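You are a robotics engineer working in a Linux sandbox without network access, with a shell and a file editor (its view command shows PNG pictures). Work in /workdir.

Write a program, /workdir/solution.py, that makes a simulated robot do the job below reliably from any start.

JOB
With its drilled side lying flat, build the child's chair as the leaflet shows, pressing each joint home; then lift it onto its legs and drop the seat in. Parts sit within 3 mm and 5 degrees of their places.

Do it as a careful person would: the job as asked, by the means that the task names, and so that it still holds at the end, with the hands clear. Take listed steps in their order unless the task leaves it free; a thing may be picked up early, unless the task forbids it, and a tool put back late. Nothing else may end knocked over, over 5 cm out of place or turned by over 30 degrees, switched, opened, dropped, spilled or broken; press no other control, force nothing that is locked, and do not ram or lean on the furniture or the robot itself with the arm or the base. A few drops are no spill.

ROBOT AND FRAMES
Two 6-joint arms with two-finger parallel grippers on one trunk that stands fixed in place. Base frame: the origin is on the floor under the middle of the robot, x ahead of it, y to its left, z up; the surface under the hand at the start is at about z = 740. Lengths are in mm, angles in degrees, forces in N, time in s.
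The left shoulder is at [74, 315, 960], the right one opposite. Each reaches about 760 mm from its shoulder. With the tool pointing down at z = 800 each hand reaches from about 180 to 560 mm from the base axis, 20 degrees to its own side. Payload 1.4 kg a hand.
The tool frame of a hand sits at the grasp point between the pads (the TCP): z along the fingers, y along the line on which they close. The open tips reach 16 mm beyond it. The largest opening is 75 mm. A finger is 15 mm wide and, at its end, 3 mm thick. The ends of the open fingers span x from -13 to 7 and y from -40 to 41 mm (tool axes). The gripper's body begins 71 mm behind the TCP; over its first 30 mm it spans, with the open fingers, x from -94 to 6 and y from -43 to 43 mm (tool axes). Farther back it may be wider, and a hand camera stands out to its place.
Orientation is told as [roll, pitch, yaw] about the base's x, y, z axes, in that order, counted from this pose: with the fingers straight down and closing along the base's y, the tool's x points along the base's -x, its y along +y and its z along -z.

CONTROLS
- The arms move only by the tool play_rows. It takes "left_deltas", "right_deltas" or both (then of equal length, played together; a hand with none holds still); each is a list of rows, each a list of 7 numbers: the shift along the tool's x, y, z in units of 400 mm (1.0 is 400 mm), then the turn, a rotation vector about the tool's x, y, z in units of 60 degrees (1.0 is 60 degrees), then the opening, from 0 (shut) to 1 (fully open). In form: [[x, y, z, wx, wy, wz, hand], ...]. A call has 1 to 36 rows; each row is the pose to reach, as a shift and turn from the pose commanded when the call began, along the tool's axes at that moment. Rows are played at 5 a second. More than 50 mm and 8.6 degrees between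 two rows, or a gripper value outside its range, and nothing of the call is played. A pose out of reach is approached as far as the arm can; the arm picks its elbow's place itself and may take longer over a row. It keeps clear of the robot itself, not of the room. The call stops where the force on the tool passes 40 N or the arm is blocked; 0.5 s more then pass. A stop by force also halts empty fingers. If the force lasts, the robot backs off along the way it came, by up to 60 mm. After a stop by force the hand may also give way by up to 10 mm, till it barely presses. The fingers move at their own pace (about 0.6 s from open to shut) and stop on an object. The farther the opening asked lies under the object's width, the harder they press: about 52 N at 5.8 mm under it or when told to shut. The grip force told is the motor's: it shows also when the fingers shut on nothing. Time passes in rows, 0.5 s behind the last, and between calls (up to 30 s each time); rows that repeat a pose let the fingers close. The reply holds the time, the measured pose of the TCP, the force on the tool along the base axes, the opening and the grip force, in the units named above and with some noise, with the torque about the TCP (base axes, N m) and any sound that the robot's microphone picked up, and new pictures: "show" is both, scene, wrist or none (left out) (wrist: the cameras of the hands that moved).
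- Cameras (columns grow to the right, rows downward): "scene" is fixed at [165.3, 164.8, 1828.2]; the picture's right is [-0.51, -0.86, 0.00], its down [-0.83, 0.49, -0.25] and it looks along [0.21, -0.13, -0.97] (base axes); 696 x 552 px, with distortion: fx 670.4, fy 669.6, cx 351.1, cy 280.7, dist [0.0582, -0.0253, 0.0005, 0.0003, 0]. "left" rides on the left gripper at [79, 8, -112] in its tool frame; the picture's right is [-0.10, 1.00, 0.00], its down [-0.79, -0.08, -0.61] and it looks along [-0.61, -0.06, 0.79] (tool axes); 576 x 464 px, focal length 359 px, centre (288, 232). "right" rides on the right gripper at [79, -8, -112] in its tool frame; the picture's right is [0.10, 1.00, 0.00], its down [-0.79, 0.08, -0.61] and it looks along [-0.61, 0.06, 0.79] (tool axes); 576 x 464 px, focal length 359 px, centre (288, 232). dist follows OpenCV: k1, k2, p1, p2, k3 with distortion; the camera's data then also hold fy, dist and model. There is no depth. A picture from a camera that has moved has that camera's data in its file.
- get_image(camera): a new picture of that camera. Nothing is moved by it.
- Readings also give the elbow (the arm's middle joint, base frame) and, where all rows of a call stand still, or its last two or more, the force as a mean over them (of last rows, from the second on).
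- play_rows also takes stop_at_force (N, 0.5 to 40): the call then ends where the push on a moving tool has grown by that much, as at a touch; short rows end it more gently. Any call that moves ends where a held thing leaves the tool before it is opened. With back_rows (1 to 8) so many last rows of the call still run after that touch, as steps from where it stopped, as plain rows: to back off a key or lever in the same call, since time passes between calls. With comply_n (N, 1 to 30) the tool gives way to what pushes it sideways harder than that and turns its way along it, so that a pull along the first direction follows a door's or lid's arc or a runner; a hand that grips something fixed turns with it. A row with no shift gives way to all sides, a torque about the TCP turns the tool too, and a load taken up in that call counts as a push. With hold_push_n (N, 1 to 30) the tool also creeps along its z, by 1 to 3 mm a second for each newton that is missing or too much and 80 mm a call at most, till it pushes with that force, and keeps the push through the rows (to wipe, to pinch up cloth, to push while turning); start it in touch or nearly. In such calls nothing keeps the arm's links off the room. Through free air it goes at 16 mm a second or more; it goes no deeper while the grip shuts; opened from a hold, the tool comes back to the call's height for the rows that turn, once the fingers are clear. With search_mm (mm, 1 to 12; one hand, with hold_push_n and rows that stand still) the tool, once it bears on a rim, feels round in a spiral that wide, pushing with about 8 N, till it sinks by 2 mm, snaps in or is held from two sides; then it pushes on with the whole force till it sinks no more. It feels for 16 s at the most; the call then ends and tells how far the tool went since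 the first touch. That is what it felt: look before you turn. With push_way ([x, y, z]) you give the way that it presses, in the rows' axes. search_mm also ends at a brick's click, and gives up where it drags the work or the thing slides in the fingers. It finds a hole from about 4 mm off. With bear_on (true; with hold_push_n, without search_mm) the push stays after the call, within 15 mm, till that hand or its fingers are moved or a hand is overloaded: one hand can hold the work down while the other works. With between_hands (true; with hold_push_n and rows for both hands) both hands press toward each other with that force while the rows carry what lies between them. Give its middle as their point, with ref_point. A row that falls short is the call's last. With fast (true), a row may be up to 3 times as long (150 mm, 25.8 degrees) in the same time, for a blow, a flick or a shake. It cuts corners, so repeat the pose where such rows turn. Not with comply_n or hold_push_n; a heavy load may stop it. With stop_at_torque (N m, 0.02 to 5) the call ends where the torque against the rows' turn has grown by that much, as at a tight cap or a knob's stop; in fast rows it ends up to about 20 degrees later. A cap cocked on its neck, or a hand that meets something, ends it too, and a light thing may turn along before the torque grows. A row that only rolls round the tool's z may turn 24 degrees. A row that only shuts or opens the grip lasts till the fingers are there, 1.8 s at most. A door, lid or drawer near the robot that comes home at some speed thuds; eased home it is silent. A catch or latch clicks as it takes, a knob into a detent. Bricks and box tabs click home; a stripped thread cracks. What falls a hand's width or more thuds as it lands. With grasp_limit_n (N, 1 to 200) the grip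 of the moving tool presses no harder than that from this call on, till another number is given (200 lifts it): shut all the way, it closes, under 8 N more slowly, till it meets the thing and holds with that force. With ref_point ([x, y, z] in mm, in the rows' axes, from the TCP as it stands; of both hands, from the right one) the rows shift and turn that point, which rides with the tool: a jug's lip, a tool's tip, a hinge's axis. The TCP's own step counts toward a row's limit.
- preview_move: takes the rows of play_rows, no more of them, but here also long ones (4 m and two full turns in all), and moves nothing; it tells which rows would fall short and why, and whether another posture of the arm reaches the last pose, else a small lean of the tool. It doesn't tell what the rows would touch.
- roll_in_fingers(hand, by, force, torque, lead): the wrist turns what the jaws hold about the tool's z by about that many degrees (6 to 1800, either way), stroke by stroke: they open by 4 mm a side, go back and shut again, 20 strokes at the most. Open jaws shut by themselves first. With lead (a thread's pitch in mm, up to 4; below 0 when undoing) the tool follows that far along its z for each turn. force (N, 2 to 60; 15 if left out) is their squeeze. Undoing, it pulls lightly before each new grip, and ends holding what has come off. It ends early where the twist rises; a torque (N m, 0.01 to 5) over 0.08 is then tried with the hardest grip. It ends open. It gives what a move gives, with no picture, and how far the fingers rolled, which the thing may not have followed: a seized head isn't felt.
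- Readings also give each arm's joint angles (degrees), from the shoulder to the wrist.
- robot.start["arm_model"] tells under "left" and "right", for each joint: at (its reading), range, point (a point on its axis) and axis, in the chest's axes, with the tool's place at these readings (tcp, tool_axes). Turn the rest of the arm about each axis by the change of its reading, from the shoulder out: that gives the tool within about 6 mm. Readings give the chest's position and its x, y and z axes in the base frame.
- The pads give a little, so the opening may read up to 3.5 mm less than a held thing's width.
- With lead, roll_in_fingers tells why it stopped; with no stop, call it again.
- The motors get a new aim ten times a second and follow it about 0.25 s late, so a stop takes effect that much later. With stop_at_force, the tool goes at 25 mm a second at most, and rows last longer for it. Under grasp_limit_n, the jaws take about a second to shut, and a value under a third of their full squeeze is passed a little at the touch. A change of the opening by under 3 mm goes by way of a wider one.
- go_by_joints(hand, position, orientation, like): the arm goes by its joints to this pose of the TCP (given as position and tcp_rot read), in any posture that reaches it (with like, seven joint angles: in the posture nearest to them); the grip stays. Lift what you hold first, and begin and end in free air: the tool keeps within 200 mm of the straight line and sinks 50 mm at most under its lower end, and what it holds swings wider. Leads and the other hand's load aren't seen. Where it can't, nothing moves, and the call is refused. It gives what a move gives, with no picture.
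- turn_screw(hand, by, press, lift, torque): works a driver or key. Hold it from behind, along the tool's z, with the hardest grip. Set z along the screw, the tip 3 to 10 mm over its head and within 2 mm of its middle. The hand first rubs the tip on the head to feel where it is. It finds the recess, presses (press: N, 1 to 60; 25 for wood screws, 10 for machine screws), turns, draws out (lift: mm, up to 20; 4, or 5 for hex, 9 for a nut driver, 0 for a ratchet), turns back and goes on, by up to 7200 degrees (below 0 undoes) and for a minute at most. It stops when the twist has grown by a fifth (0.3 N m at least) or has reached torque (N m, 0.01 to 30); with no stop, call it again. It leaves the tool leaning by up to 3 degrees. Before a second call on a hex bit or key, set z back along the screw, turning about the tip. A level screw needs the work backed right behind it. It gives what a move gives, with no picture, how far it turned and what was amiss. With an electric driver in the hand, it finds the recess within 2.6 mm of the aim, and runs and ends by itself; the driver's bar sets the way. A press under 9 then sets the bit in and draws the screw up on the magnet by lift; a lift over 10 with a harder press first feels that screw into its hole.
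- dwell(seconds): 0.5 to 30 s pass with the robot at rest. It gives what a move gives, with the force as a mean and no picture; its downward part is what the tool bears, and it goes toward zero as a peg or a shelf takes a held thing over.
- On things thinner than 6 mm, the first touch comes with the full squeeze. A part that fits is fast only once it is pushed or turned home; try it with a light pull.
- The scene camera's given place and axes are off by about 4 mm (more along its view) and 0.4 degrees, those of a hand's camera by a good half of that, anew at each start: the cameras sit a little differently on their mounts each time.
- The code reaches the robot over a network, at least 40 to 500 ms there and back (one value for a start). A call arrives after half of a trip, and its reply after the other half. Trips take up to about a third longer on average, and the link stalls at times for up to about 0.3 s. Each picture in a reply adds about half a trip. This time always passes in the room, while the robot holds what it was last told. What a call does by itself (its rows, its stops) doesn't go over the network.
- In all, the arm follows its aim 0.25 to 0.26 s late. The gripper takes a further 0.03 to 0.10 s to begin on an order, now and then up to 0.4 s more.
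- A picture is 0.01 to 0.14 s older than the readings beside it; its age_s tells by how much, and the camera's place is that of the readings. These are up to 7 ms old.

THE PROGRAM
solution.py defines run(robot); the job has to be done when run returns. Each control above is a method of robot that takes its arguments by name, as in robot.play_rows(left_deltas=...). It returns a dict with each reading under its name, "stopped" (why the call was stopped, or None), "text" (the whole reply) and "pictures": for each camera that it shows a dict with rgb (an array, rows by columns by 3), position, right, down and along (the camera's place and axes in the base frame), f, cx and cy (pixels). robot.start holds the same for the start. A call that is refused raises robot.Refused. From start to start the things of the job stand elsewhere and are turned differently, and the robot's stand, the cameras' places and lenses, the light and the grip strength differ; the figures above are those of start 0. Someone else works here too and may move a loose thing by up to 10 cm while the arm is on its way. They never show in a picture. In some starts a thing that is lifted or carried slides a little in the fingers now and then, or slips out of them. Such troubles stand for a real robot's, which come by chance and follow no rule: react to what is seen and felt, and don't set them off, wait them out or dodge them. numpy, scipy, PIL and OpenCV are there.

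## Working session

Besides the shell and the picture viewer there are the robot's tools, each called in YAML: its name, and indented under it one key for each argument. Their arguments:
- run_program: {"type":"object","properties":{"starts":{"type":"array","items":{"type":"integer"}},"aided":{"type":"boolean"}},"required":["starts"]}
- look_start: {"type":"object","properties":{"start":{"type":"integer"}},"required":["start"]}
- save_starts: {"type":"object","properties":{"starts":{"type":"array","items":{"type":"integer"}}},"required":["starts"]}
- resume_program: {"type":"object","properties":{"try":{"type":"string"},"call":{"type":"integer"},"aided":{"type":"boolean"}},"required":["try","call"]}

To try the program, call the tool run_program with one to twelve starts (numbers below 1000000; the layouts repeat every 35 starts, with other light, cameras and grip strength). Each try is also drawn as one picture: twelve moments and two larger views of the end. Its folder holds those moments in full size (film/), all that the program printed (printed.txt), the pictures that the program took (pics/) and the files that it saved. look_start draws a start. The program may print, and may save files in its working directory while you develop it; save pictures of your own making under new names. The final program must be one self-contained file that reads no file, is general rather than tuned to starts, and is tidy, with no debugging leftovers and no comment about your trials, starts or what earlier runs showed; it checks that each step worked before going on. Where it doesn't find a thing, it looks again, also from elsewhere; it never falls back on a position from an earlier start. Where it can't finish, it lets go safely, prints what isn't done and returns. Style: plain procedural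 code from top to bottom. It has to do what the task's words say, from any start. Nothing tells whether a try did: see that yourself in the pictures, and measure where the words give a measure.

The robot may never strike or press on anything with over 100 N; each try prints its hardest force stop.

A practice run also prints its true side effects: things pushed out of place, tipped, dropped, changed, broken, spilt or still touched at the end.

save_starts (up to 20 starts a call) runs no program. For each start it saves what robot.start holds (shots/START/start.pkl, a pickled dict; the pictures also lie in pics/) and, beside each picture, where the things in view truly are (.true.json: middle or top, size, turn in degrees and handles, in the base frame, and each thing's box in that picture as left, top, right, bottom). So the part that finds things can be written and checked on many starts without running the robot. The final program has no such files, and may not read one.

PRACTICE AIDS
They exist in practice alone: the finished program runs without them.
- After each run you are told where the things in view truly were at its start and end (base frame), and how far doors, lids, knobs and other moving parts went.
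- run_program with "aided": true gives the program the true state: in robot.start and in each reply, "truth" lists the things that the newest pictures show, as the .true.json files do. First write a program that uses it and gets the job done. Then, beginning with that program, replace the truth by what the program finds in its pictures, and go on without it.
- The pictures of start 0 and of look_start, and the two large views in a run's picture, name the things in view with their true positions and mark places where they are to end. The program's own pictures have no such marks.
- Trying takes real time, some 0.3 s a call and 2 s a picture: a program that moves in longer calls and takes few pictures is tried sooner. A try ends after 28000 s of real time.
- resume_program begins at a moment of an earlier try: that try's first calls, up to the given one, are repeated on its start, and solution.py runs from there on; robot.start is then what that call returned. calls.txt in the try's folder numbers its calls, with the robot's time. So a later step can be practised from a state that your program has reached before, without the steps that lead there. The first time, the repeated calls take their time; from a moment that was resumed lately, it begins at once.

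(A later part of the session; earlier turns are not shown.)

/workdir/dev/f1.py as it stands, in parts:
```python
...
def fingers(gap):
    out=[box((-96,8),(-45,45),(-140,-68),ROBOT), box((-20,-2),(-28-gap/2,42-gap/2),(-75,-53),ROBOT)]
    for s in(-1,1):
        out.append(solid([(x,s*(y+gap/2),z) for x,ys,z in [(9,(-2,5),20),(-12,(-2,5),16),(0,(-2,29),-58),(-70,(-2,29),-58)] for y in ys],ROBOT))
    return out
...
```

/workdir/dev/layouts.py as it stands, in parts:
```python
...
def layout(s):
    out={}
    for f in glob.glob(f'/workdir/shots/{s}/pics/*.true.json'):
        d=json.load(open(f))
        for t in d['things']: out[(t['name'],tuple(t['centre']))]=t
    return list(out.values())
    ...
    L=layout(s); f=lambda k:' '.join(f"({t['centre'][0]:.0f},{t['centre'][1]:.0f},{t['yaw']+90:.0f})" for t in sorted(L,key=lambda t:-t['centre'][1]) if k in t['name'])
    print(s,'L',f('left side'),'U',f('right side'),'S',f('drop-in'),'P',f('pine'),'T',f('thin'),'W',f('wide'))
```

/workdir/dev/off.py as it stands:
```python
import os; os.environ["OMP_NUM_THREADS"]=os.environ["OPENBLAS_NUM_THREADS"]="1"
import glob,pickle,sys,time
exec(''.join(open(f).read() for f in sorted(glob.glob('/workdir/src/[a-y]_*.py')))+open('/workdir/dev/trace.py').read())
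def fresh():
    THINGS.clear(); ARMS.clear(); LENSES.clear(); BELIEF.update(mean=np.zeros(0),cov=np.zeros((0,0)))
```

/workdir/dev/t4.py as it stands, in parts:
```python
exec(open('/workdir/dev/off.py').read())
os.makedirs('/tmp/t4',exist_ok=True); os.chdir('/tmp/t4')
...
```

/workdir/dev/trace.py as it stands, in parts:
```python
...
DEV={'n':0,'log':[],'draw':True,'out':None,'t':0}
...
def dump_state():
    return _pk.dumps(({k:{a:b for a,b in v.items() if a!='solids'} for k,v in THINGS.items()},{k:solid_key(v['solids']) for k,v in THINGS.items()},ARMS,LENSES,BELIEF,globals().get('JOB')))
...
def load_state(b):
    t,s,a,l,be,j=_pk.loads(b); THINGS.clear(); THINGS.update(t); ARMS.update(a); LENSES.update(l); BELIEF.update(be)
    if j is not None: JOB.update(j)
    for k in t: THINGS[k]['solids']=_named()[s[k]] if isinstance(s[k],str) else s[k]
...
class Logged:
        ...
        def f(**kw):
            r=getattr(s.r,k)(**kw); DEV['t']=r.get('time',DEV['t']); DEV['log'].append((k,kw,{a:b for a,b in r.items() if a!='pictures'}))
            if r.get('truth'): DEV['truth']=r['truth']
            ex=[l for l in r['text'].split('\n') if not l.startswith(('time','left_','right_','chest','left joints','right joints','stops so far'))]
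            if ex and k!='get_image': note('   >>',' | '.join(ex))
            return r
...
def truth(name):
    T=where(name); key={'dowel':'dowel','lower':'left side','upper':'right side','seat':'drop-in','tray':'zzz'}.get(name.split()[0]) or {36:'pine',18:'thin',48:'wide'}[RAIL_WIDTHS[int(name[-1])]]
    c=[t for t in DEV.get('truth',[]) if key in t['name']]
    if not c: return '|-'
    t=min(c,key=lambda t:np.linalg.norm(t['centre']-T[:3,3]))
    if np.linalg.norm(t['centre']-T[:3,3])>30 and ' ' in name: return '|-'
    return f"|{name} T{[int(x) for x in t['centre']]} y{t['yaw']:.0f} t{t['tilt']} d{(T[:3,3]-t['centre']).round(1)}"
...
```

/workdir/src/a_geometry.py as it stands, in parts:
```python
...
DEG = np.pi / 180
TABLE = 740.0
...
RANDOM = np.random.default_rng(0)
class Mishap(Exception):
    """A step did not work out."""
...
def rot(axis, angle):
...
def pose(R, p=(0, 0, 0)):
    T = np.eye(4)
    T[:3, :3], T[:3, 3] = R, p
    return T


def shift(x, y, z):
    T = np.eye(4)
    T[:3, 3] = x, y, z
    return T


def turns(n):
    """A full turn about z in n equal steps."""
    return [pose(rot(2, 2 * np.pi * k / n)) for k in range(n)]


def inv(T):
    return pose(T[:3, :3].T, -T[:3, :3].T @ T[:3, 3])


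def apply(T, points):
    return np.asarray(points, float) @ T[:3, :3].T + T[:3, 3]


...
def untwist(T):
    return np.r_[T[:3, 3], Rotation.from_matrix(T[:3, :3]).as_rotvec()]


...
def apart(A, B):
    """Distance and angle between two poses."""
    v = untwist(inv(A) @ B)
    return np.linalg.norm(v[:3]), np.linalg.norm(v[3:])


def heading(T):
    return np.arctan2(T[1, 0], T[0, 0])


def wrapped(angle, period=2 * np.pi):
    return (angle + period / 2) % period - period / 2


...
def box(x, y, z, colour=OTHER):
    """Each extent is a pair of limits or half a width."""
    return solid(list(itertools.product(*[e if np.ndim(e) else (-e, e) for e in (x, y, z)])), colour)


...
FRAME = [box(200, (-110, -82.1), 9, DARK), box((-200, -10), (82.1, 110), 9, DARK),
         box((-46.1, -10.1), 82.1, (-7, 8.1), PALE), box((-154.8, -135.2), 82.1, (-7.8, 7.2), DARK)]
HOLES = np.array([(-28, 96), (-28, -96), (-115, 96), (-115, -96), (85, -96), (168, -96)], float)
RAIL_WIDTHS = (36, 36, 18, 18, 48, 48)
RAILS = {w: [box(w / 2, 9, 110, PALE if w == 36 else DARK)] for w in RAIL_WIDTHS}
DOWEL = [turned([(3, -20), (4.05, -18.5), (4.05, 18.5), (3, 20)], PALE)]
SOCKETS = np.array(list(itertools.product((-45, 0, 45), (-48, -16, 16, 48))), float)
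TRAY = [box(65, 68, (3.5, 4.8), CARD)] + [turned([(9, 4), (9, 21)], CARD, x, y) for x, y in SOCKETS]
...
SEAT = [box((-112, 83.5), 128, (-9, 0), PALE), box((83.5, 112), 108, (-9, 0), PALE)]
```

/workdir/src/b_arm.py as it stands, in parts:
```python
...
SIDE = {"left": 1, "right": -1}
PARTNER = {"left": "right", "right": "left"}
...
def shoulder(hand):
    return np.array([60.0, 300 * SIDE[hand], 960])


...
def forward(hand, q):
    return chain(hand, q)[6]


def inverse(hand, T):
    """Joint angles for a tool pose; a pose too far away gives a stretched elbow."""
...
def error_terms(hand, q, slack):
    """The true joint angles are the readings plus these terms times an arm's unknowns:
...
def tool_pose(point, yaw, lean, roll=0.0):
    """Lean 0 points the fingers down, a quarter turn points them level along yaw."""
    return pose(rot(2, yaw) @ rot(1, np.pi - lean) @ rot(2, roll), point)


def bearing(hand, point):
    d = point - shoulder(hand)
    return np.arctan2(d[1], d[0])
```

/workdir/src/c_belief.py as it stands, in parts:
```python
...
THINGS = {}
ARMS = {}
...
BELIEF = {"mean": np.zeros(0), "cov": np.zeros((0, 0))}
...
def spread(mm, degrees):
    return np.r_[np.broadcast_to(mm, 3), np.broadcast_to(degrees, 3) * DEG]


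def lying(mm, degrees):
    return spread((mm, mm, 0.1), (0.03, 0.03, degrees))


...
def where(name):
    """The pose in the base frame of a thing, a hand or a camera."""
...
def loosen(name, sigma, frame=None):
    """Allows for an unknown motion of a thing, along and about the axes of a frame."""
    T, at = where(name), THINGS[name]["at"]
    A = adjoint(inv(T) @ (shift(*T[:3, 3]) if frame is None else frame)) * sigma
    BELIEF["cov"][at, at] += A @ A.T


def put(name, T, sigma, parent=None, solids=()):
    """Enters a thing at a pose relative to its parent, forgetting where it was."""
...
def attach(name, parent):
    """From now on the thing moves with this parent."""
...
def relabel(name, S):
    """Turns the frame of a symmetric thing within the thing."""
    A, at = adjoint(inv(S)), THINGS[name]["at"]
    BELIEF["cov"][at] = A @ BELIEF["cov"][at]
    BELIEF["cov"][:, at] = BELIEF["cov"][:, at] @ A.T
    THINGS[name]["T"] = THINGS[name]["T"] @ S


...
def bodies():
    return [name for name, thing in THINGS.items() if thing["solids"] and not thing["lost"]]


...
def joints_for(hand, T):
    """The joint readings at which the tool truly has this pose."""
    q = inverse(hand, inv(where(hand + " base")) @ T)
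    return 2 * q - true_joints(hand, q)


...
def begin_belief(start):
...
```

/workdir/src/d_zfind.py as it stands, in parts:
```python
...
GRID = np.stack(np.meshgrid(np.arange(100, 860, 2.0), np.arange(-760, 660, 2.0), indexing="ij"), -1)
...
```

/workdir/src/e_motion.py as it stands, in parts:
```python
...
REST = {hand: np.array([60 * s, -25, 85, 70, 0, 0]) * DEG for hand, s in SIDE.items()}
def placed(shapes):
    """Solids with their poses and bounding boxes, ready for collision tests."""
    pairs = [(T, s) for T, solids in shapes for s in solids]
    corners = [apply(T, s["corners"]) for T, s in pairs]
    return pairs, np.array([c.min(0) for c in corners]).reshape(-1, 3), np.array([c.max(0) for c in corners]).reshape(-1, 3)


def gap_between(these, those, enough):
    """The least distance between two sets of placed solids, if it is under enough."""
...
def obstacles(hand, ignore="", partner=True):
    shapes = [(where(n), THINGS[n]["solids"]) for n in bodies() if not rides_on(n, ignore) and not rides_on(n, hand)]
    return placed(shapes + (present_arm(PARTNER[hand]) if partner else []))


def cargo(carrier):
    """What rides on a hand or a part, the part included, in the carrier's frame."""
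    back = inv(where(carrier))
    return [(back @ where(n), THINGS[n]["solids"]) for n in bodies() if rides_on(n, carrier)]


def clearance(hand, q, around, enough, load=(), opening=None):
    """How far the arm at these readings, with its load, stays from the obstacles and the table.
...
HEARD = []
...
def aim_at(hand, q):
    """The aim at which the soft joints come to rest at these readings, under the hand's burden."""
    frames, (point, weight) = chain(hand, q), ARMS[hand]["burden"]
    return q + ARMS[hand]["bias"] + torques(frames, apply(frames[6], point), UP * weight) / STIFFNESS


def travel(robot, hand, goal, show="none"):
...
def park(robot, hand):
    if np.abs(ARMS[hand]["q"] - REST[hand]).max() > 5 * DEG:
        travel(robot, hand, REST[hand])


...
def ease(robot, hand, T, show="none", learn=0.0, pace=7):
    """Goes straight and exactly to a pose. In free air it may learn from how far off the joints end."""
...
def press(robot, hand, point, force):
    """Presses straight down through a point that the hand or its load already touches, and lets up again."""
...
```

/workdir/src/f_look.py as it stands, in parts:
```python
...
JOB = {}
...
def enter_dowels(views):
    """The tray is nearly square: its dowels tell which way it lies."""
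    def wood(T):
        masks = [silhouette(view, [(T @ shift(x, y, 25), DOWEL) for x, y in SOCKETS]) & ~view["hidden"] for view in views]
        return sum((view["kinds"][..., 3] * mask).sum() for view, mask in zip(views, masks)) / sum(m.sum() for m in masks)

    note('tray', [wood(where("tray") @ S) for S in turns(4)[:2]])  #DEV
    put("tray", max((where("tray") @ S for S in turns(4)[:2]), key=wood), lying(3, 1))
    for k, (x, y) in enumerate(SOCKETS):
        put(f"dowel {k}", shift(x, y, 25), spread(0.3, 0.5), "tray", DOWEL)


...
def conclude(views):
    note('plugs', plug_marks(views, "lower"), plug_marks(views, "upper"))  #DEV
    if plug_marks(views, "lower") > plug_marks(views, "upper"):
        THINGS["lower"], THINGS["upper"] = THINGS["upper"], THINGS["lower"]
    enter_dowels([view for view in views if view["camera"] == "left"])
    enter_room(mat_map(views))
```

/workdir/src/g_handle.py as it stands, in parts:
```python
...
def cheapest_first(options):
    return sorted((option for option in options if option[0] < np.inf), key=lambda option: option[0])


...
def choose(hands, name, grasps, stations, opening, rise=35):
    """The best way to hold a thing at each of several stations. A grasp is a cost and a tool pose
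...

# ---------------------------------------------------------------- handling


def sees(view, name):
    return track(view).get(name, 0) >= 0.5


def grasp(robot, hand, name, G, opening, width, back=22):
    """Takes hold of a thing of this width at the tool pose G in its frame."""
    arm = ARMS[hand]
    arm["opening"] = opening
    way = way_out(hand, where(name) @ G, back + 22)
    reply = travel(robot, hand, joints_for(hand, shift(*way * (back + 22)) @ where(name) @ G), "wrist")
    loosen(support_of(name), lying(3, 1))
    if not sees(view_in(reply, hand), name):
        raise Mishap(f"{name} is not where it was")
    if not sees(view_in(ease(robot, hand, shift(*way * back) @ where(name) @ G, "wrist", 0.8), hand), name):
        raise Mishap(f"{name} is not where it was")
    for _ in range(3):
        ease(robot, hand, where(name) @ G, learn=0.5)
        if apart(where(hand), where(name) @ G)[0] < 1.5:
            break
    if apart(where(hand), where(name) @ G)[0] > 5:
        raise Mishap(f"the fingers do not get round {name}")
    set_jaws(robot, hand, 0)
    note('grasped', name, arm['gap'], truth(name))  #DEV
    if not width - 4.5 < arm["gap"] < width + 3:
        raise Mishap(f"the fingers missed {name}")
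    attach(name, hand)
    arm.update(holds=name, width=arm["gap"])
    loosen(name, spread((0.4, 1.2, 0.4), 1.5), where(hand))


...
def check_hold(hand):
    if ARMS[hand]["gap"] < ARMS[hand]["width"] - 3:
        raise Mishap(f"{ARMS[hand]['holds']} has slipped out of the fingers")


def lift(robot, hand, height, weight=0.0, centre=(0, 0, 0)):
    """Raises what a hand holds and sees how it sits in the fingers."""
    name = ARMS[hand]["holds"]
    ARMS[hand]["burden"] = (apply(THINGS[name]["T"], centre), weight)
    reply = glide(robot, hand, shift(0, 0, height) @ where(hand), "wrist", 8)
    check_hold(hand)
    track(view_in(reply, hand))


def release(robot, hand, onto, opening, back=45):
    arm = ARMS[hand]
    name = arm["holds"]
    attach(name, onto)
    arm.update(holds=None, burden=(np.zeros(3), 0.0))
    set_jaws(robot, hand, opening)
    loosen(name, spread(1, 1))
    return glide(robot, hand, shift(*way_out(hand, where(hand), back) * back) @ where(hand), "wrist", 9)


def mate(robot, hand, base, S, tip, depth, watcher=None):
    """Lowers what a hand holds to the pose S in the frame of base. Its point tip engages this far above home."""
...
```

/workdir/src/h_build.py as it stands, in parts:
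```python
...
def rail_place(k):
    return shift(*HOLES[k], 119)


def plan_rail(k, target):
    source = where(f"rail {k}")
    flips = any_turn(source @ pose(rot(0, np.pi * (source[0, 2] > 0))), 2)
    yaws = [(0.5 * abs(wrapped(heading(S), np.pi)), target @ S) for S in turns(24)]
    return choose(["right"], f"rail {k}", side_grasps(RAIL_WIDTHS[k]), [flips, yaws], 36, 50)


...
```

```bash
cd /workdir; cat > dev/sim.py <<'E'
exec(open('/workdir/dev/off.py').read())
sys.path.insert(0,'/workdir/dev'); from layouts import layout
os.makedirs('/tmp/sim',exist_ok=True); os.chdir('/tmp/sim')
START=pickle.load(open('/workdir/shots/0/start.pkl','rb'))
np.set_printoptions(precision=0)
def setup(s,seed=0):
    rng=np.random.default_rng(s*100+seed); fresh(); JOB.clear(); begin_belief(START); L=layout(s)
    g=lambda k:[t for t in sorted(L,key=lambda t:-t['centre'][1]) if k in t['name']]
    P=lambda t:pose(rot(2,(t['yaw']+90)*DEG),t['centre'])
    ox,oy=np.array(g('drop-in')[0]['centre'][:2])-(575,-280); Z=np.zeros(6)
    for h in SIDE:
        a=ARMS[h]; BELIEF['mean'][a['at']][:6]=rng.normal(size=6)*(.7,.7,.7,2,2,2)*DEG; a.update(q=REST[h],aim=REST[h],terms=error_terms(h,REST[h],0))
    put('seat',shift(575+ox,-280+oy,809),Z,solids=SEAT); put('lower',P(g('left side')[0]),Z,solids=FRAME)
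    for _ in range(200):
        put('upper',pose(rot(2,0),(378+ox+rng.uniform(-30,30),262+oy+rng.uniform(0,8),749)),Z,solids=FRAME)
        if gap_between(placed([(where('upper'),FRAME)]),placed([(where('lower'),FRAME)]),10)>=10: break
    put('tray',shift(494+ox,330+oy,740),Z,solids=TRAY)
    for k,(x,y) in enumerate(SOCKETS): put(f'dowel {k}',shift(x,y,25),Z,'tray',DOWEL)
    for k in range(6):
        if k<2: T=P(g('pine')[k]); y=T[1,3]
        else: y-=rng.uniform(42,62); T=pose(rot(2,rng.normal()*3*DEG),(308+ox+rng.uniform(-32,32),y,740+RAIL_WIDTHS[k]/2))
        put(f'rail {k}',T@pose(rot(1,-np.pi/2)),Z,solids=RAILS[RAIL_WIDTHS[k]])
    put('room',np.eye(4),Z,solids=[box((645+ox,1000),(-100+oy,430+oy),(740,1000)),box((850+ox,1000),(-700,700),(740,1000))])
    JOB['edge']=150+ox; JOB['table']=(GRID[...,0]>150+ox)&(GRID[...,1]<450+oy)
    return ox,oy
E
cat > /tmp/a.py <<'E'
exec(open('/workdir/dev/sim.py').read())
for s in map(int,sys.argv[1:]):
  for X in (390,430):
    ox,oy=setup(s); T=where('lower'); T[0,3]=X; put('lower',T,np.zeros(6)); out=[]
    for k in range(6): put(f'dowel {k}',shift(*HOLES[k],15),np.zeros(6),'lower')
    left=[0,1,2,3,5,4]
    while left:
        k=left[0]; out.append(f'{k}:'+'/'.join(f"{plan_rail(k,where('lower')@rail_place(j))[0]:.1f}" for j in left[:1 if k<2 else 4]))
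        put(f'rail {k}',rail_place(k),np.zeros(6),'lower'); left.pop(0)
    print(s,ox,T[:2,3],*out)
E
python3 /tmp/a.py 0 11 21 30 5 & python3 /tmp/a.py 16 31 34 32 15; wait
```

```text
0 0.0 [390.   3.] 0:1.4 1:1.7 2:inf/1.4/1.4/inf 3:2.1/inf/inf 5:2.1/inf 4:inf
0 0.0 [430.   3.] 0:1.4 1:1.8 2:inf/1.4/2.1/inf 3:2.1/inf/inf 5:inf/inf 4:inf
11 0.0 [390.  37.] 0:2.5 1:1.4 2:inf/1.5/2.5/inf 3:1.9/inf/inf 5:1.7/inf 4:inf
11 0.0 [430.  37.] 0:2.3 1:1.1 2:inf/1.5/inf/inf 3:1.9/inf/inf 5:inf/inf 4:inf
21 0.0 [390.  70.] 0:2.1 1:2.4 2:inf/1.3/inf/inf 3:1.8/inf/inf 5:inf/inf 4:inf
21 0.0 [430.  70.] 0:1.3 1:2.4 2:inf/1.3/inf/inf 3:1.5/inf/inf 5:inf/inf 4:inf
30 0.0 [ 390. -132.] 0:1.4 1:1.4 2:inf/2.0/1.8/inf 3:1.5/1.4/inf 5:1.1/1.2 4:1.0
30 0.0 [ 430. -132.] 0:1.1 1:1.4 2:inf/2.0/1.9/inf 3:1.5/1.5/inf 5:1.3/1.2 4:1.0
5 0.0 [390. -93.] 0:1.5 1:1.6 2:inf/1.7/1.6/inf 3:1.7/1.3/inf 5:1.1/1.2 4:inf
5 0.0 [430. -93.] 0:1.1 1:1.7 2:inf/1.7/1.7/inf 3:1.6/1.5/inf 5:1.4/1.2 4:inf
16 100.0 [390.  56.] 0:1.4 1:0.8 2:1.6/1.2/1.7/1.3 3:1.0/1.9/1.3 5:1.9/1.0 4:1.0
16 100.0 [430.  56.] 0:1.1 1:0.8 2:1.1/1.2/2.1/1.5 3:0.9/2.4/1.9 5:2.4/1.2 4:1.2
31 100.0 [ 390. -159.] 0:1.0 1:1.2 2:2.1/1.2/1.2/1.2 3:1.2/1.3/1.3 5:0.9/0.9 4:0.9
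31 100.0 [ 430. -159.] 0:1.0 1:1.2 2:1.0/1.0/1.3/1.2 3:1.2/1.5/1.4 5:1.0/0.9 4:0.9
34 50.0 [ 390. -138.] 0:1.3 1:1.3 2:inf/1.4/1.2/1.7 3:1.2/1.1/1.2 5:0.8/0.9 4:0.9
34 50.0 [ 430. -138.] 0:1.0 1:1.3 2:inf/1.3/1.4/1.8 3:1.2/1.2/1.3 5:0.9/0.9 4:0.9
32 50.0 [390.   8.] 0:1.6 1:1.3 2:3.0/1.2/1.2/1.3 3:1.3/1.2/2.3 5:0.8/1.3 4:3.0
32 50.0 [430.   8.] 0:1.1 1:1.0 2:1.2/1.2/1.7/1.3 3:1.3/2.7/2.3 5:1.9/1.3 4:inf
15 100.0 [390. -75.] 0:1.0 1:1.2 2:1.0/1.0/1.4/1.4 3:1.5/1.6/1.6 5:1.0/1.1 4:1.1
15 100.0 [430. -75.] 0:0.9 1:1.3 2:0.9/0.9/1.9/1.5 3:1.4/2.6/2.1 5:1.7/1.1 4:1.1
```

```bash
cd /workdir; python3 - <<'E'
p='/workdir/src/g_handle.py'; s=open(p).read()
s=s.replace('''def lift(robot, hand, height, weight=0.0, centre=(0, 0, 0)):
    """Raises what a hand holds and sees how it sits in the fingers."""
    name = ARMS[hand]["holds"]
    ARMS[hand]["burden"] = (apply(THINGS[name]["T"], centre), weight)
''','''def heft(carrier):
    """The centre of mass and the weight of the wood that rides on a hand or a part."""
    pieces = [(apply(T, s["middle"]), np.ptp(s["corners"], axis=0).prod() * WOOD) for T, solids in cargo(carrier) for s in solids]
    centres, weights = zip(*pieces)
    return np.average(centres, axis=0, weights=weights), sum(weights)


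def lift(robot, hand, height):
    """Raises what a hand holds and sees how it sits in the fingers."""
    ARMS[hand]["burden"] = heft(hand)
''')
s=s.replace('''# ---------------------------------------------------------------- handling

''','''def is_free(name, T, around, gap):
    """Whether a thing would rest safely on the table at this pose, this far from all else."""
    ring = apply(T, heft(name)[0])[:2] + np.array([S[:2, 0] * 50 for S in turns(8)])
    cells = np.clip((ring - GRID[0, 0]) / 2, 0, np.array(GRID.shape[:2]) - 1).astype(int)
    return JOB["table"][tuple(cells.T)].all() and gap_between(placed([(T @ S, s) for S, s in cargo(name)]), around, gap) >= gap


# ---------------------------------------------------------------- handling

WOOD = 5.4e-6

''')
s+='''def set_down(robot, hand, T, opening):
    """Lays what a hand holds on the table at the pose T."""
    name = ARMS[hand]["holds"]
    travel(robot, hand, joints_for(hand, shift(0, 0, 40) @ T @ inv(THINGS[name]["T"])))
    track(view_in(ease(robot, hand, shift(0, 0, 25) @ T @ inv(THINGS[name]["T"]), "wrist", 0.7), hand))
    check_hold(hand)
    ease(robot, hand, T @ inv(THINGS[name]["T"]))
    reply = release(robot, hand, None, opening)
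    put(name, T, lying(3, 1.5))
    if not sees(view_in(reply, hand), name):
        raise Mishap(f"{name} is not where it was laid")


'''
s=s.replace('''    attach(name, onto)
    arm.update(holds=None, burden=(np.zeros(3), 0.0))
    set_jaws''','''    attach(name, onto)
    heavy = arm["burden"][1] > 0.3
    arm.update(holds=None, burden=(np.zeros(3), 0.0), bias=arm["empty bias"])
    if heavy:
        ease(robot, hand, where(hand))
    set_jaws''').replace('arm.update(holds=name, width=arm["gap"])','arm.update({"holds": name, "width": arm["gap"], "empty bias": arm["bias"]})')
open(p,'w').write(s)
E
cat > src/h_build.py <<'E'
# ---------------------------------------------------------------- the drilled side


def frame_grasps(height=0, middle=-23):
    """Grasps across the pale rail of a side frame, near the point where the load balances."""
    return [(abs(lean) / 150 + abs(aside) / 25, tool_pose((-28, middle + aside, height + 1), yaw, lean * DEG) @ shift(0, 0, -9))
            for aside in (-15, 0, 15) for yaw in (-np.pi / 2, np.pi / 2) for lean in range(-50, 51, 10)]


def awkwardness(T):
    """Nothing if the arms reach all joints of a side frame at this pose."""
    far = np.linalg.norm((apply(T, (*HOLES[5], 0)) - shoulder("right"))[:2])
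    near = max(380, JOB["edge"] + 140)
    return max(0, far - 555) / 30 + max(0, near - T[0, 3]) / 8 + max(0, T[0, 3] - 440) / 20 + max(0, abs(heading(T)) / DEG - 8) / 6


def lay_out_side(robot):
    """Brings the drilled side, feet first, to where the arms reach all its holes."""
    while awkwardness(where("lower")) > 0.5:
        now, around = where("lower"), obstacles("right", "lower", False)
        spots = [pose(rot(2, yaw * DEG), (x, now[1, 3] + y, TABLE + 9))
                 for x in range(380, 441, 12) for y in range(-48, 49, 8) for yaw in (0, 3, -3, 7, -7, 12, -12, 18, -18, 25, -25)]
        spots = cheapest_first((awkwardness(T) + 0.4 * (not is_free("lower", T, around, 20)), T)
                               for T in spots if awkwardness(T) < awkwardness(now) - 0.4 and is_free("lower", T, around, 9))
        _, hand, G, poses = choose(SIDE, "lower", frame_grasps(), [[(0, now)], spots], 56, 50)
        if G is None:
            return
        note('frame plan', hand, G[:3, 2], poses[1][:3, 3], heading(poses[1]) / DEG)  #DEV
        park(robot, PARTNER[hand])
        grasp(robot, hand, "lower", G, 56, 36, 25)
        lift(robot, hand, 45)
        set_down(robot, hand, poses[1], 56)


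# ---------------------------------------------------------------- dowels


def rail_place(k):
    return shift(*HOLES[k], 119)


def unsettle(name):
    """Allows for the play of a standing rail, and for the frame under it having slid."""
    if name != "lower":
        S = rail_place(int(name[-1])) @ pose(rot(2, heading(THINGS[name]["T"])))
        put(name, S, spread((0.6, 0.6, 0.5), (0.2, 0.2, 3)), "lower")
    loosen("lower", lying(2.5, 0.8))


def socket(k, top):
    """The part that has a hole, a dowel's pose in it, and its depth."""
    return (f"rail {k}", shift(0, 0, 104), 26) if top else ("lower", shift(*HOLES[k], 15), 14)


def dowel_in(hole):
    base, S, _ = hole
    return next((name for name in bodies() if THINGS[name]["solids"] is DOWEL and THINGS[name]["parent"] == base
                 and apart(THINGS[name]["T"], S)[0] < 20), None)


def plan_dowel(hands, name, source, hole):
    grasps = [(abs(lean - 25) / 60, tool_pose((0, 0, 18), 0, lean * DEG) @ shift(0, 0, -8)) for lean in range(-5, 66, 10)]
    plans = []
    for hand in hands:
        stations = [[(0.3 * abs(wrapped(heading(T @ S) - bearing(hand, T[:3, 3]))), T @ S) for S in turns(24)]
                    for T in (source, where(hole[0]) @ hole[1])]
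        plans.append(choose([hand], name, grasps, stations, 24, 45))
    return min(plans, key=lambda plan: plan[0])


def move_dowel(robot, name, hole):
    base, S, depth = hole
    cost, hand, G, poses = plan_dowel(SIDE, name, where(name), hole)
    if G is None:
        raise Mishap(f"no arm can take {name} to its hole")
    note('dowel plan', name, base, hand, cost, *[(joints_for(hand, T @ G) / DEG).round() for T in poses])  #DEV
    relabel(name, inv(where(name)) @ poses[0])
    S = inv(where(base)) @ poses[1]
    park(robot, PARTNER[hand])
    grasp(robot, hand, name, G, 24, 8)
    lift(robot, hand, 45)
    mate(robot, hand, base, S, (0, 0, -20), depth)
    press(robot, hand, where(name)[:3, 3], 8)
    reply = release(robot, hand, base, 24)
    put(name, S, spread(0.3, 0.5), base)
    loosen("lower", lying(2.5, 0.8))
    shares = track(view_in(reply, hand))
    note('placed', shares.get(name), truth(name), truth('lower'))  #DEV


def fit_dowel(robot, k, top):
    """Puts a dowel in a hole; one that no arm can take there goes by way of another hole."""
    hole = socket(k, top)
    name = min((n for n in bodies() if THINGS[n]["parent"] == "tray"), key=lambda n: where(n)[0, 3] + where(n)[1, 3] / 10)
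    direct = plan_dowel(SIDE, name, where(name), hole)[0]
    if direct > 1.8:
        stops = [socket(j, top) for j in range(6) if j != k and not dowel_in(socket(j, top))]
        relays = cheapest_first((max(plan_dowel(SIDE, name, where(name), stop)[0],
                                     plan_dowel(SIDE, name, where(stop[0]) @ stop[1], hole)[0]), stop) for stop in stops)
        if relays and relays[0][0] < direct - 0.6:
            move_dowel(robot, name, relays[0][1])
    move_dowel(robot, name, hole)


# ---------------------------------------------------------------- rails


def rail_grasps(name, heights, leans):
    """Grasps across a lying rail, and its width there. The leans are those of the tool once the rail stands."""
    half = THINGS[name]["solids"][0]["corners"].max(0)
    flat = int(abs(where(name)[2, 1]) > 0.7)
    return [(abs(z) / 400, turns(4)[flat] @ tool_pose((min(0, half[flat] - 20), 0, z), 0, lean * DEG, roll))
            for z in heights for lean in leans for roll in (0, np.pi)], 2 * half[1 - flat]


def either_way(T, cost=0.0):
    return [(cost, T @ S) for S in turns(2)]


def plan_standing(k, sources):
    grasps, width = rail_grasps(f"rail {k}", (-60, -30, 0, 30, 60, 90), range(35, 116, 10))
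    yaws = [(0.2 * abs(wrapped(heading(S), np.pi)), where("lower") @ rail_place(k) @ S) for S in turns(24)]
    return choose(SIDE, f"rail {k}", grasps, [yaws, sources], width + 18, 50), width


def plan_laying(name, spot):
    grasps, width = rail_grasps(name, (-50, -25, 0, 25, 50), range(60, 121, 15))
    grasps += [(cost, turns(2)[1] @ G) for cost, G in grasps]
    return choose(SIDE, name, grasps, [[(0, spot)], [(0, where(name))]], width + 18, 50), width


def lay_handier(robot, k, cost_now):
    """Lays a rail where it can be taken up more easily, if there is such a place."""
    name = f"rail {k}"
    now, around, spots = where(name), obstacles("right", name, False), []
    for _ in range(3000):
        x, y, yaw = RANDOM.uniform((250, -600, -np.pi), (650, 400, np.pi))
        spot = pose(rot(2, yaw) @ now[:3, :3], (x, y, now[2, 3]))
        if len(spots) < 120 and is_free(name, spot, around, 18):
            spots += cheapest_first(either_way(spot, 0.5 * plan_laying(name, spot)[0][0]))
    if spots:
        least = cheapest_first(spots)[0][0]
        cost, _, _, poses = plan_standing(k, [(c - least, T) for c, T in spots])[0]
        if cost < cost_now - 0.5:
            spot = max((T for _, T in either_way(poses[1])), key=lambda T: T[2, :3] @ now[2, :3])
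            (_, hand, G, _), width = plan_laying(name, spot)
            note('lay plan', name, hand, least, cost, spot[:3, 3], spot[:3, 2])  #DEV
            park(robot, PARTNER[hand])
            grasp(robot, hand, name, G, width + 18, width, 35)
            lift(robot, hand, 60)
            set_down(robot, hand, spot, width + 18)


def stand_rail(robot, k):
    name = f"rail {k}"
    cost = plan_standing(k, either_way(where(name)))[0][0]
    if cost > 2.2:
        lay_handier(robot, k, cost)
    (cost, hand, G, poses), width = plan_standing(k, either_way(where(name)))
    if G is None:
        raise Mishap(f"no arm can take {name} to its dowel")
    note('rail plan', name, hand, cost, G[:3, 2], G[2, 3], *[(joints_for(hand, T @ G) / DEG).round() for T in poses[::-1]])  #DEV
    relabel(name, inv(where(name)) @ poses[1])
    S = inv(where("lower")) @ poses[0]
    park(robot, PARTNER[hand])
    grasp(robot, hand, name, G, width + 18, width, 35)
    lift(robot, hand, 60)
    mate(robot, hand, "lower", shift(0, 0, 1) @ S, (0, 0, -110), 25, PARTNER[hand])
    reply = release(robot, hand, "lower", width + 20, 55)
    unsettle(name)
    track(view_in(reply, hand))
    shares = track(picture(robot, PARTNER[hand]))
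    note('placed', shares.get(name), untwist(inv(S) @ THINGS[name]["T"]) / spread(1, 1), truth(name), truth('lower'))  #DEV


def square_rail(robot, k):
    """Takes a standing rail by its top, turns it in line with the leg and presses it home."""
    name = f"rail {k}"
    relabel(name, min(turns(2), key=lambda S: abs(heading(THINGS[name]["T"] @ S))))
    grasps = [(abs(lean) / 100, tool_pose((0, 0, 102), yaw, lean * DEG)) for yaw in (0, np.pi) for lean in range(-60, 71, 10)]
    ends = [(0.2 * apart(T, where(name))[1], T) for _, T in either_way(where("lower") @ rail_place(k))]
    cost, hand, G, poses = choose(SIDE, name, grasps, [[(0, where(name))], ends], 36, 15)
    if G is None:
        raise Mishap(f"no arm can take {name} by its top")
    note('twist plan', name, hand, cost, G[:3, 2], *[(joints_for(hand, T @ G) / DEG).round() for T in poses])  #DEV
    S = inv(where("lower")) @ poses[1]
    park(robot, PARTNER[hand])
    HEARD.clear()
    grasp(robot, hand, name, G, 36, 18, 30)
    for _ in range(3):
        reply = ease(robot, hand, where("lower") @ S @ inv(THINGS[name]["T"]), "wrist", pace=10)
        loosen("lower", lying(1.5, 0.5))
        track(view_in(reply, hand))
        note('twisted', untwist(inv(where("lower") @ S) @ where(name)) / spread(1, 1), truth(name), truth('lower'))  #DEV
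        if abs(heading(inv(where("lower") @ S) @ where(name))) < 1.2 * DEG:
            break
    for force in (12, 20, 28):
        press(robot, hand, where(name)[:3, 3], force)
        if "snap" in HEARD:
            break
    reply = release(robot, hand, "lower", 36)
    unsettle(name)
    shares = track(view_in(reply, hand))
    note('squared', shares.get(name), untwist(inv(S) @ THINGS[name]["T"]) / spread(1, 1), truth(name), truth('lower'))  #DEV


def fit_rail(robot, k):
    stand_rail(robot, k)
    square_rail(robot, k)


# ---------------------------------------------------------------- the second side

UPPER_PLACE = shift(0, 0, 238)


def fit_upper(robot):
    cost, hand, G, poses = choose(SIDE, "upper", frame_grasps(), [[(0, where("upper"))], [(0, where("lower") @ UPPER_PLACE)]], 56, 36)
    if G is None:
        raise Mishap("no arm can take the second side to the rails")
    note('upper plan', hand, cost, G[:3, 2], G[1, 3], *[(joints_for(hand, T @ G) / DEG).round() for T in poses])  #DEV
    park(robot, PARTNER[hand])
    grasp(robot, hand, "upper", G, 56, 36, 25)
    lift(robot, hand, 60)
    checkpoint('upper held')  #DEV
    mate(robot, hand, "lower", shift(0, 0, 1) @ UPPER_PLACE, (*HOLES[1], -9), 13, PARTNER[hand])
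    checkpoint('upper on')  #DEV
    reply = release(robot, hand, "lower", 56)
    track(view_in(reply, hand))


E
python3 - <<'E'
p='/workdir/src/f_look.py'; s=open(p).read()
s=s.replace('''    enter_dowels([view''','''    for k in range(6):
        relabel(f"rail {k}", pose(rot(0, np.pi * (where(f"rail {k}")[0, 2] > 0))))
    enter_dowels([view''')
open(p,'w').write(s)
E
cat > dev/fake.py <<'E'
exec(open('/workdir/dev/sim.py').read())
import collections
ROWS=[0]
def play(robot,aims,show='none',**o):
    for h,rows in aims.items():
        a=ARMS[h]; prev=a['aim']
        for q in rows:
            d,an=apart(forward(h,prev),forward(h,q)); prev=q
            assert d<50 and an<8.6*DEG,('step',d,an/DEG)
        a['aim']=q=rows[-1]
        for _ in range(6): q=q+a['aim']-aim_at(h,q)
        a.update(q=q,terms=error_terms(h,q,0),gap=a['opening'] or WIDTH[0]); ROWS[0]+=len(rows)+5
    HEARD.append('snap')
    return {'short':False}
WIDTH=[0]; _grasp=grasp
def grasp(robot,hand,name,G,opening,width,*a): WIDTH[0]=width; return _grasp(robot,hand,name,G,opening,width,*a)
_release=release
def release(*a,**k): r=_release(*a,**k); WIDTH[0]=0; return r
def track(view,names=None): return {n:1 for n in THINGS}
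def view_in(r,c): return {}
def picture(r,c): return {}
def checkpoint(t=''): pass
PLANS=[]
def note(*a):
    if 'plan' in a[0]: PLANS.append(a)
def trial(s,steps,seed=0,verbose=False):
    setup(s,seed); PLANS.clear(); ROWS[0]=0; t=time.time(); res='ok'
    try:
        for f,*a in steps: f(None,*a)
    except Mishap as e: res=f'FAIL {f.__name__} {a} {e}'
    fl=lambda p:next((f'{x:.1f}' for x in p if isinstance(x,float)),'')
    print(s,where('lower')[:2,3],res,f'{time.time()-t:.0f}s sim {ROWS[0]/5:.0f}',' '.join(p[0][0]+''.join(x[0].upper() for x in p if isinstance(x,str) and x in SIDE)+fl(p) for p in PLANS),flush=True)
    if verbose:
        for p in PLANS: print('  ',*p)
E
cat > /tmp/a.py <<'E'
exec(open('/workdir/dev/fake.py').read())
steps=[(lay_out_side,)]+[(fit_dowel,k,False) for k in (5,4,1,3,0,2)]+[(fit_rail,k) for k in (0,1,2,3,5,4)]+[(fit_dowel,k,True) for k in (5,4,1,3,0,2)]+[(fit_upper,)]
for s in map(int,sys.argv[1:]): trial(s,steps)
E
timeout 550 python3 /tmp/a.py 0 11 21 30 24 & timeout 550 python3 /tmp/a.py 16 31 34 5 15; wait
```

```text
16 [404.  56.] FAIL fit_rail [2] the right arm finds no free way 35s sim 439 fL-7.0 dL0.4 dL0.2 dL0.2 dL0.2 dL0.2 dL0.2 rL0.8 tL0.5 rR0.6 tL0.4 rR1.6 tL0.2
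0 [380.  11.] FAIL fit_rail [5] the right arm finds no free way 50s sim 641 fR7.0 dL0.4 dL0.1 dL0.1 dL0.2 dL0.2 dL0.3 rR1.0 tL0.4 rR1.1 tR0.7 lR0.5 rR0.6 tL0.2 rR1.6 tR0.6 rR2.1 tL1.9
31 [ 428. -135.] FAIL fit_rail [5] the right arm finds no free way 40s sim 664 fR-3.0 dR0.6 dL0.2 dR0.2 dL0.5 dL0.3 dL0.2 dL0.2 rR0.7 tL0.4 rR0.8 tR0.8 rR0.8 tL0.4 rR0.9 tR0.5 rR0.4 tR2.1
11 [404.  45.] ok 63s sim 1030 fL-7.0 dL0.6 dL0.2 dL0.2 dL0.2 dL0.2 dL0.2 rL1.8 tL0.5 rR0.8 tL0.4 rL1.6 tL0.5 rR1.5 tL0.5 lR0.4 rR0.4 tR0.5 lR0.2 rR0.4 tR0.5 dL1.8 dL1.2 dL1.1 dL0.9 dL0.8 dL0.9 uL2.1
34 [ 417. -138.] FAIL fit_rail [2] the right arm finds no free way 52s sim 433 dR0.5 dR0.6 dL0.5 dL0.3 dL0.2 dL0.1 rR0.7 tL0.4 rR0.9 tR0.5 lR0.5 rR0.8
21 [380.  70.] ok 62s sim 1039 fR0.0 dL0.4 dL0.2 dL0.2 dL0.3 dL0.3 dL0.3 rL0.9 tL0.6 rR1.6 tL0.6 rL1.8 tL0.6 rR1.5 tL0.5 lR0.3 rR0.4 tR0.5 lR0.2 rR0.4 tR0.5 dL1.5 dL1.1 dL1.0 dL0.9 dL0.9 dL1.0 uL1.6
5 [383. -93.] FAIL fit_rail [2] the right arm finds no free way 50s sim 398 dR0.5 dL0.5 dL0.4 dL0.2 dL0.2 dL0.3 rR1.0 tL0.6 rR1.1 tR0.6 lR0.5
15 [416. -75.] FAIL fit_rail [5] no arm can take rail 5 by its top 25s sim 625 fR3.0 dL1.2 dL0.6 dL0.3 dL0.2 dL0.2 dL0.2 rR0.7 tL0.4 rR0.8 tR1.0 rR0.8 tL0.3 rR0.9 tR0.5 rR0.8
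30 [ 392. -140.] FAIL fit_upper [] no arm can take the second side to the rails 56s sim 995 fR3.0 dR0.5 dR0.4 dL0.4 dL0.4 dL0.2 dL0.2 rR1.0 tL0.6 rR0.9 tR0.6 lR0.5 rR0.7 tR0.4 rR1.1 tR1.1 rR0.8 tR2.1 rR0.5 tR1.0 dR1.2 dR1.3 dR1.1 dL1.3 dL1.1 dL0.9
24 [373.  -1.] FAIL lay_out_side [] the left arm finds no free way 12s sim 16 fL-12.0
```

```bash
cd /workdir; cat >> dev/fake.py <<'E'
_route=route
def route(hand,goal,*a):
    try: return _route(hand,goal,*a)
    except Mishap:
        pickle.dump((dump_state(),hand,goal),open(f'/tmp/sim/route{int(time.time()*10)%100000}.pkl','wb')); raise
E
timeout 550 python3 /tmp/a.py 0 24 34 | cut -c1-80 & timeout 550 python3 /tmp/a.py 16 31 5 | cut -c1-80; wait
cat > /tmp/b.py <<'E'
exec(open('/workdir/dev/sim.py').read())
for f in sorted(glob.glob('/tmp/sim/route*.pkl')):
    st,h,goal=pickle.load(open(f,'rb')); load_state(st); ar=obstacles(h); ld=cargo(h); t=time.time()
    c=[clearance(h,q,ar,25,ld) for q in (ARMS[h]['q'],goal)]; t=time.time()-t
    print(f,h,ARMS[h]['holds'],ARMS[h]['q']/DEG,goal/DEG,np.array(c),forward(h,ARMS[h]['q'])[:3,3],forward(h,goal)[:3,3],ARMS[PARTNER[h]]['q']/DEG,round(t*500,1))
    for q in (ARMS[h]['q'],goal): print('   ',np.array([clearance(h,inverse(h,shift(0,0,z)@forward(h,q)),ar,25,ld) for z in range(0,260,20)]))
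E
python3 /tmp/b.py
```

```text
0 [380.  11.] FAIL fit_rail [5] the right arm finds no free way 55s sim 641 fR7.
24 [373.  -1.] FAIL lay_out_side [] the left arm finds no free way 11s sim 16 fL
34 [ 417. -138.] FAIL fit_rail [2] the right arm finds no free way 51s sim 429 d
16 [404.  56.] FAIL fit_rail [2] the right arm finds no free way 30s sim 439 fL-
31 [ 428. -135.] FAIL fit_rail [5] the right arm finds no free way 34s sim 664 f
5 [383. -93.] FAIL fit_upper [] no arm can take the second side to the rails 79s
/tmp/sim/route13926.pkl right None [ 80.  55.  49.  75.  43. -92.] [-60. -25.  85.  70.   0.   0.] [17. 25.] [286. 162. 943.] [ 183. -513. 1186.] [ 60. -25.  85.  70.   0.   0.] 4.2
    [17. 17. 17. -1. -1. -1. -1. -1. -1. -1. -1. -1. -1.]
    [25. 25. 25. 25. -1. -1. -1. -1. -1. -1. -1. -1. -1.]
/tmp/sim/route14179.pkl right None [  45.   59.   68.   41.   66. -105.] [-60. -25.  85.  70.   0.   0.] [17. 25.] [540. -62. 892.] [ 183. -513. 1186.] [ 60. -25.  85.  70.   0.   0.] 2.5
    [17. 17. 17. 17. 17. 16. 20. 25. 25. 25. 25. -1. -1.]
    [25. 25. 25. 25. -1. -1. -1. -1. -1. -1. -1. -1. -1.]
/tmp/sim/route14266.pkl right None [ 27.  60.  48.  69.  44. -88.] [28. 67. 13. 98. 69. 93.] [17. -1.] [ 577. -198.  913.] [ 569. -191.  992.] [ 60. -25.  85.  70.   0.   0.] 2.2
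    [17. 17. 16. 15. -1. -1. -1. -1. -1. -1. -1. -1. -1.]
    [-1. -1. -1. -1. -1. -1. -1. -1. -1. -1. -1. -1. -1.]
/tmp/sim/route14289.pkl left lower [-45.  62.  53.  74.  -7.  42.] [ -35.   48.   82.   48.    8. -113.] [25.  9.] [400.  31. 804.] [406. -24. 795.] [-60. -25.  85.  70.   0.   0.] 1.4
    [25. 13. 13. 13. -1. -1. -1. -1. -1. -1. -1. -1. -1.]
    [ 9. -1. 18. 25. 25. 25. 25. 25. 25. 25. -1. -1. -1.]
/tmp/sim/route14797.pkl right rail 2 [-20.   4. 151. -16. -26. -25.] [ 74.  11. 112.  54.  43. -92.] [-1. 25.] [ 377. -356.  824.] [289. -36. 971.] [ 60. -25.  85.  70.   0.   0.] 4.7
    [-1. 18. 25. 25. 25. 25. 25. 25. 25. 25. 25. 25. 25.]
    [25. 25. 25. 25. 25. 25. 25. 25. -1. -1. -1. -1. -1.]
```

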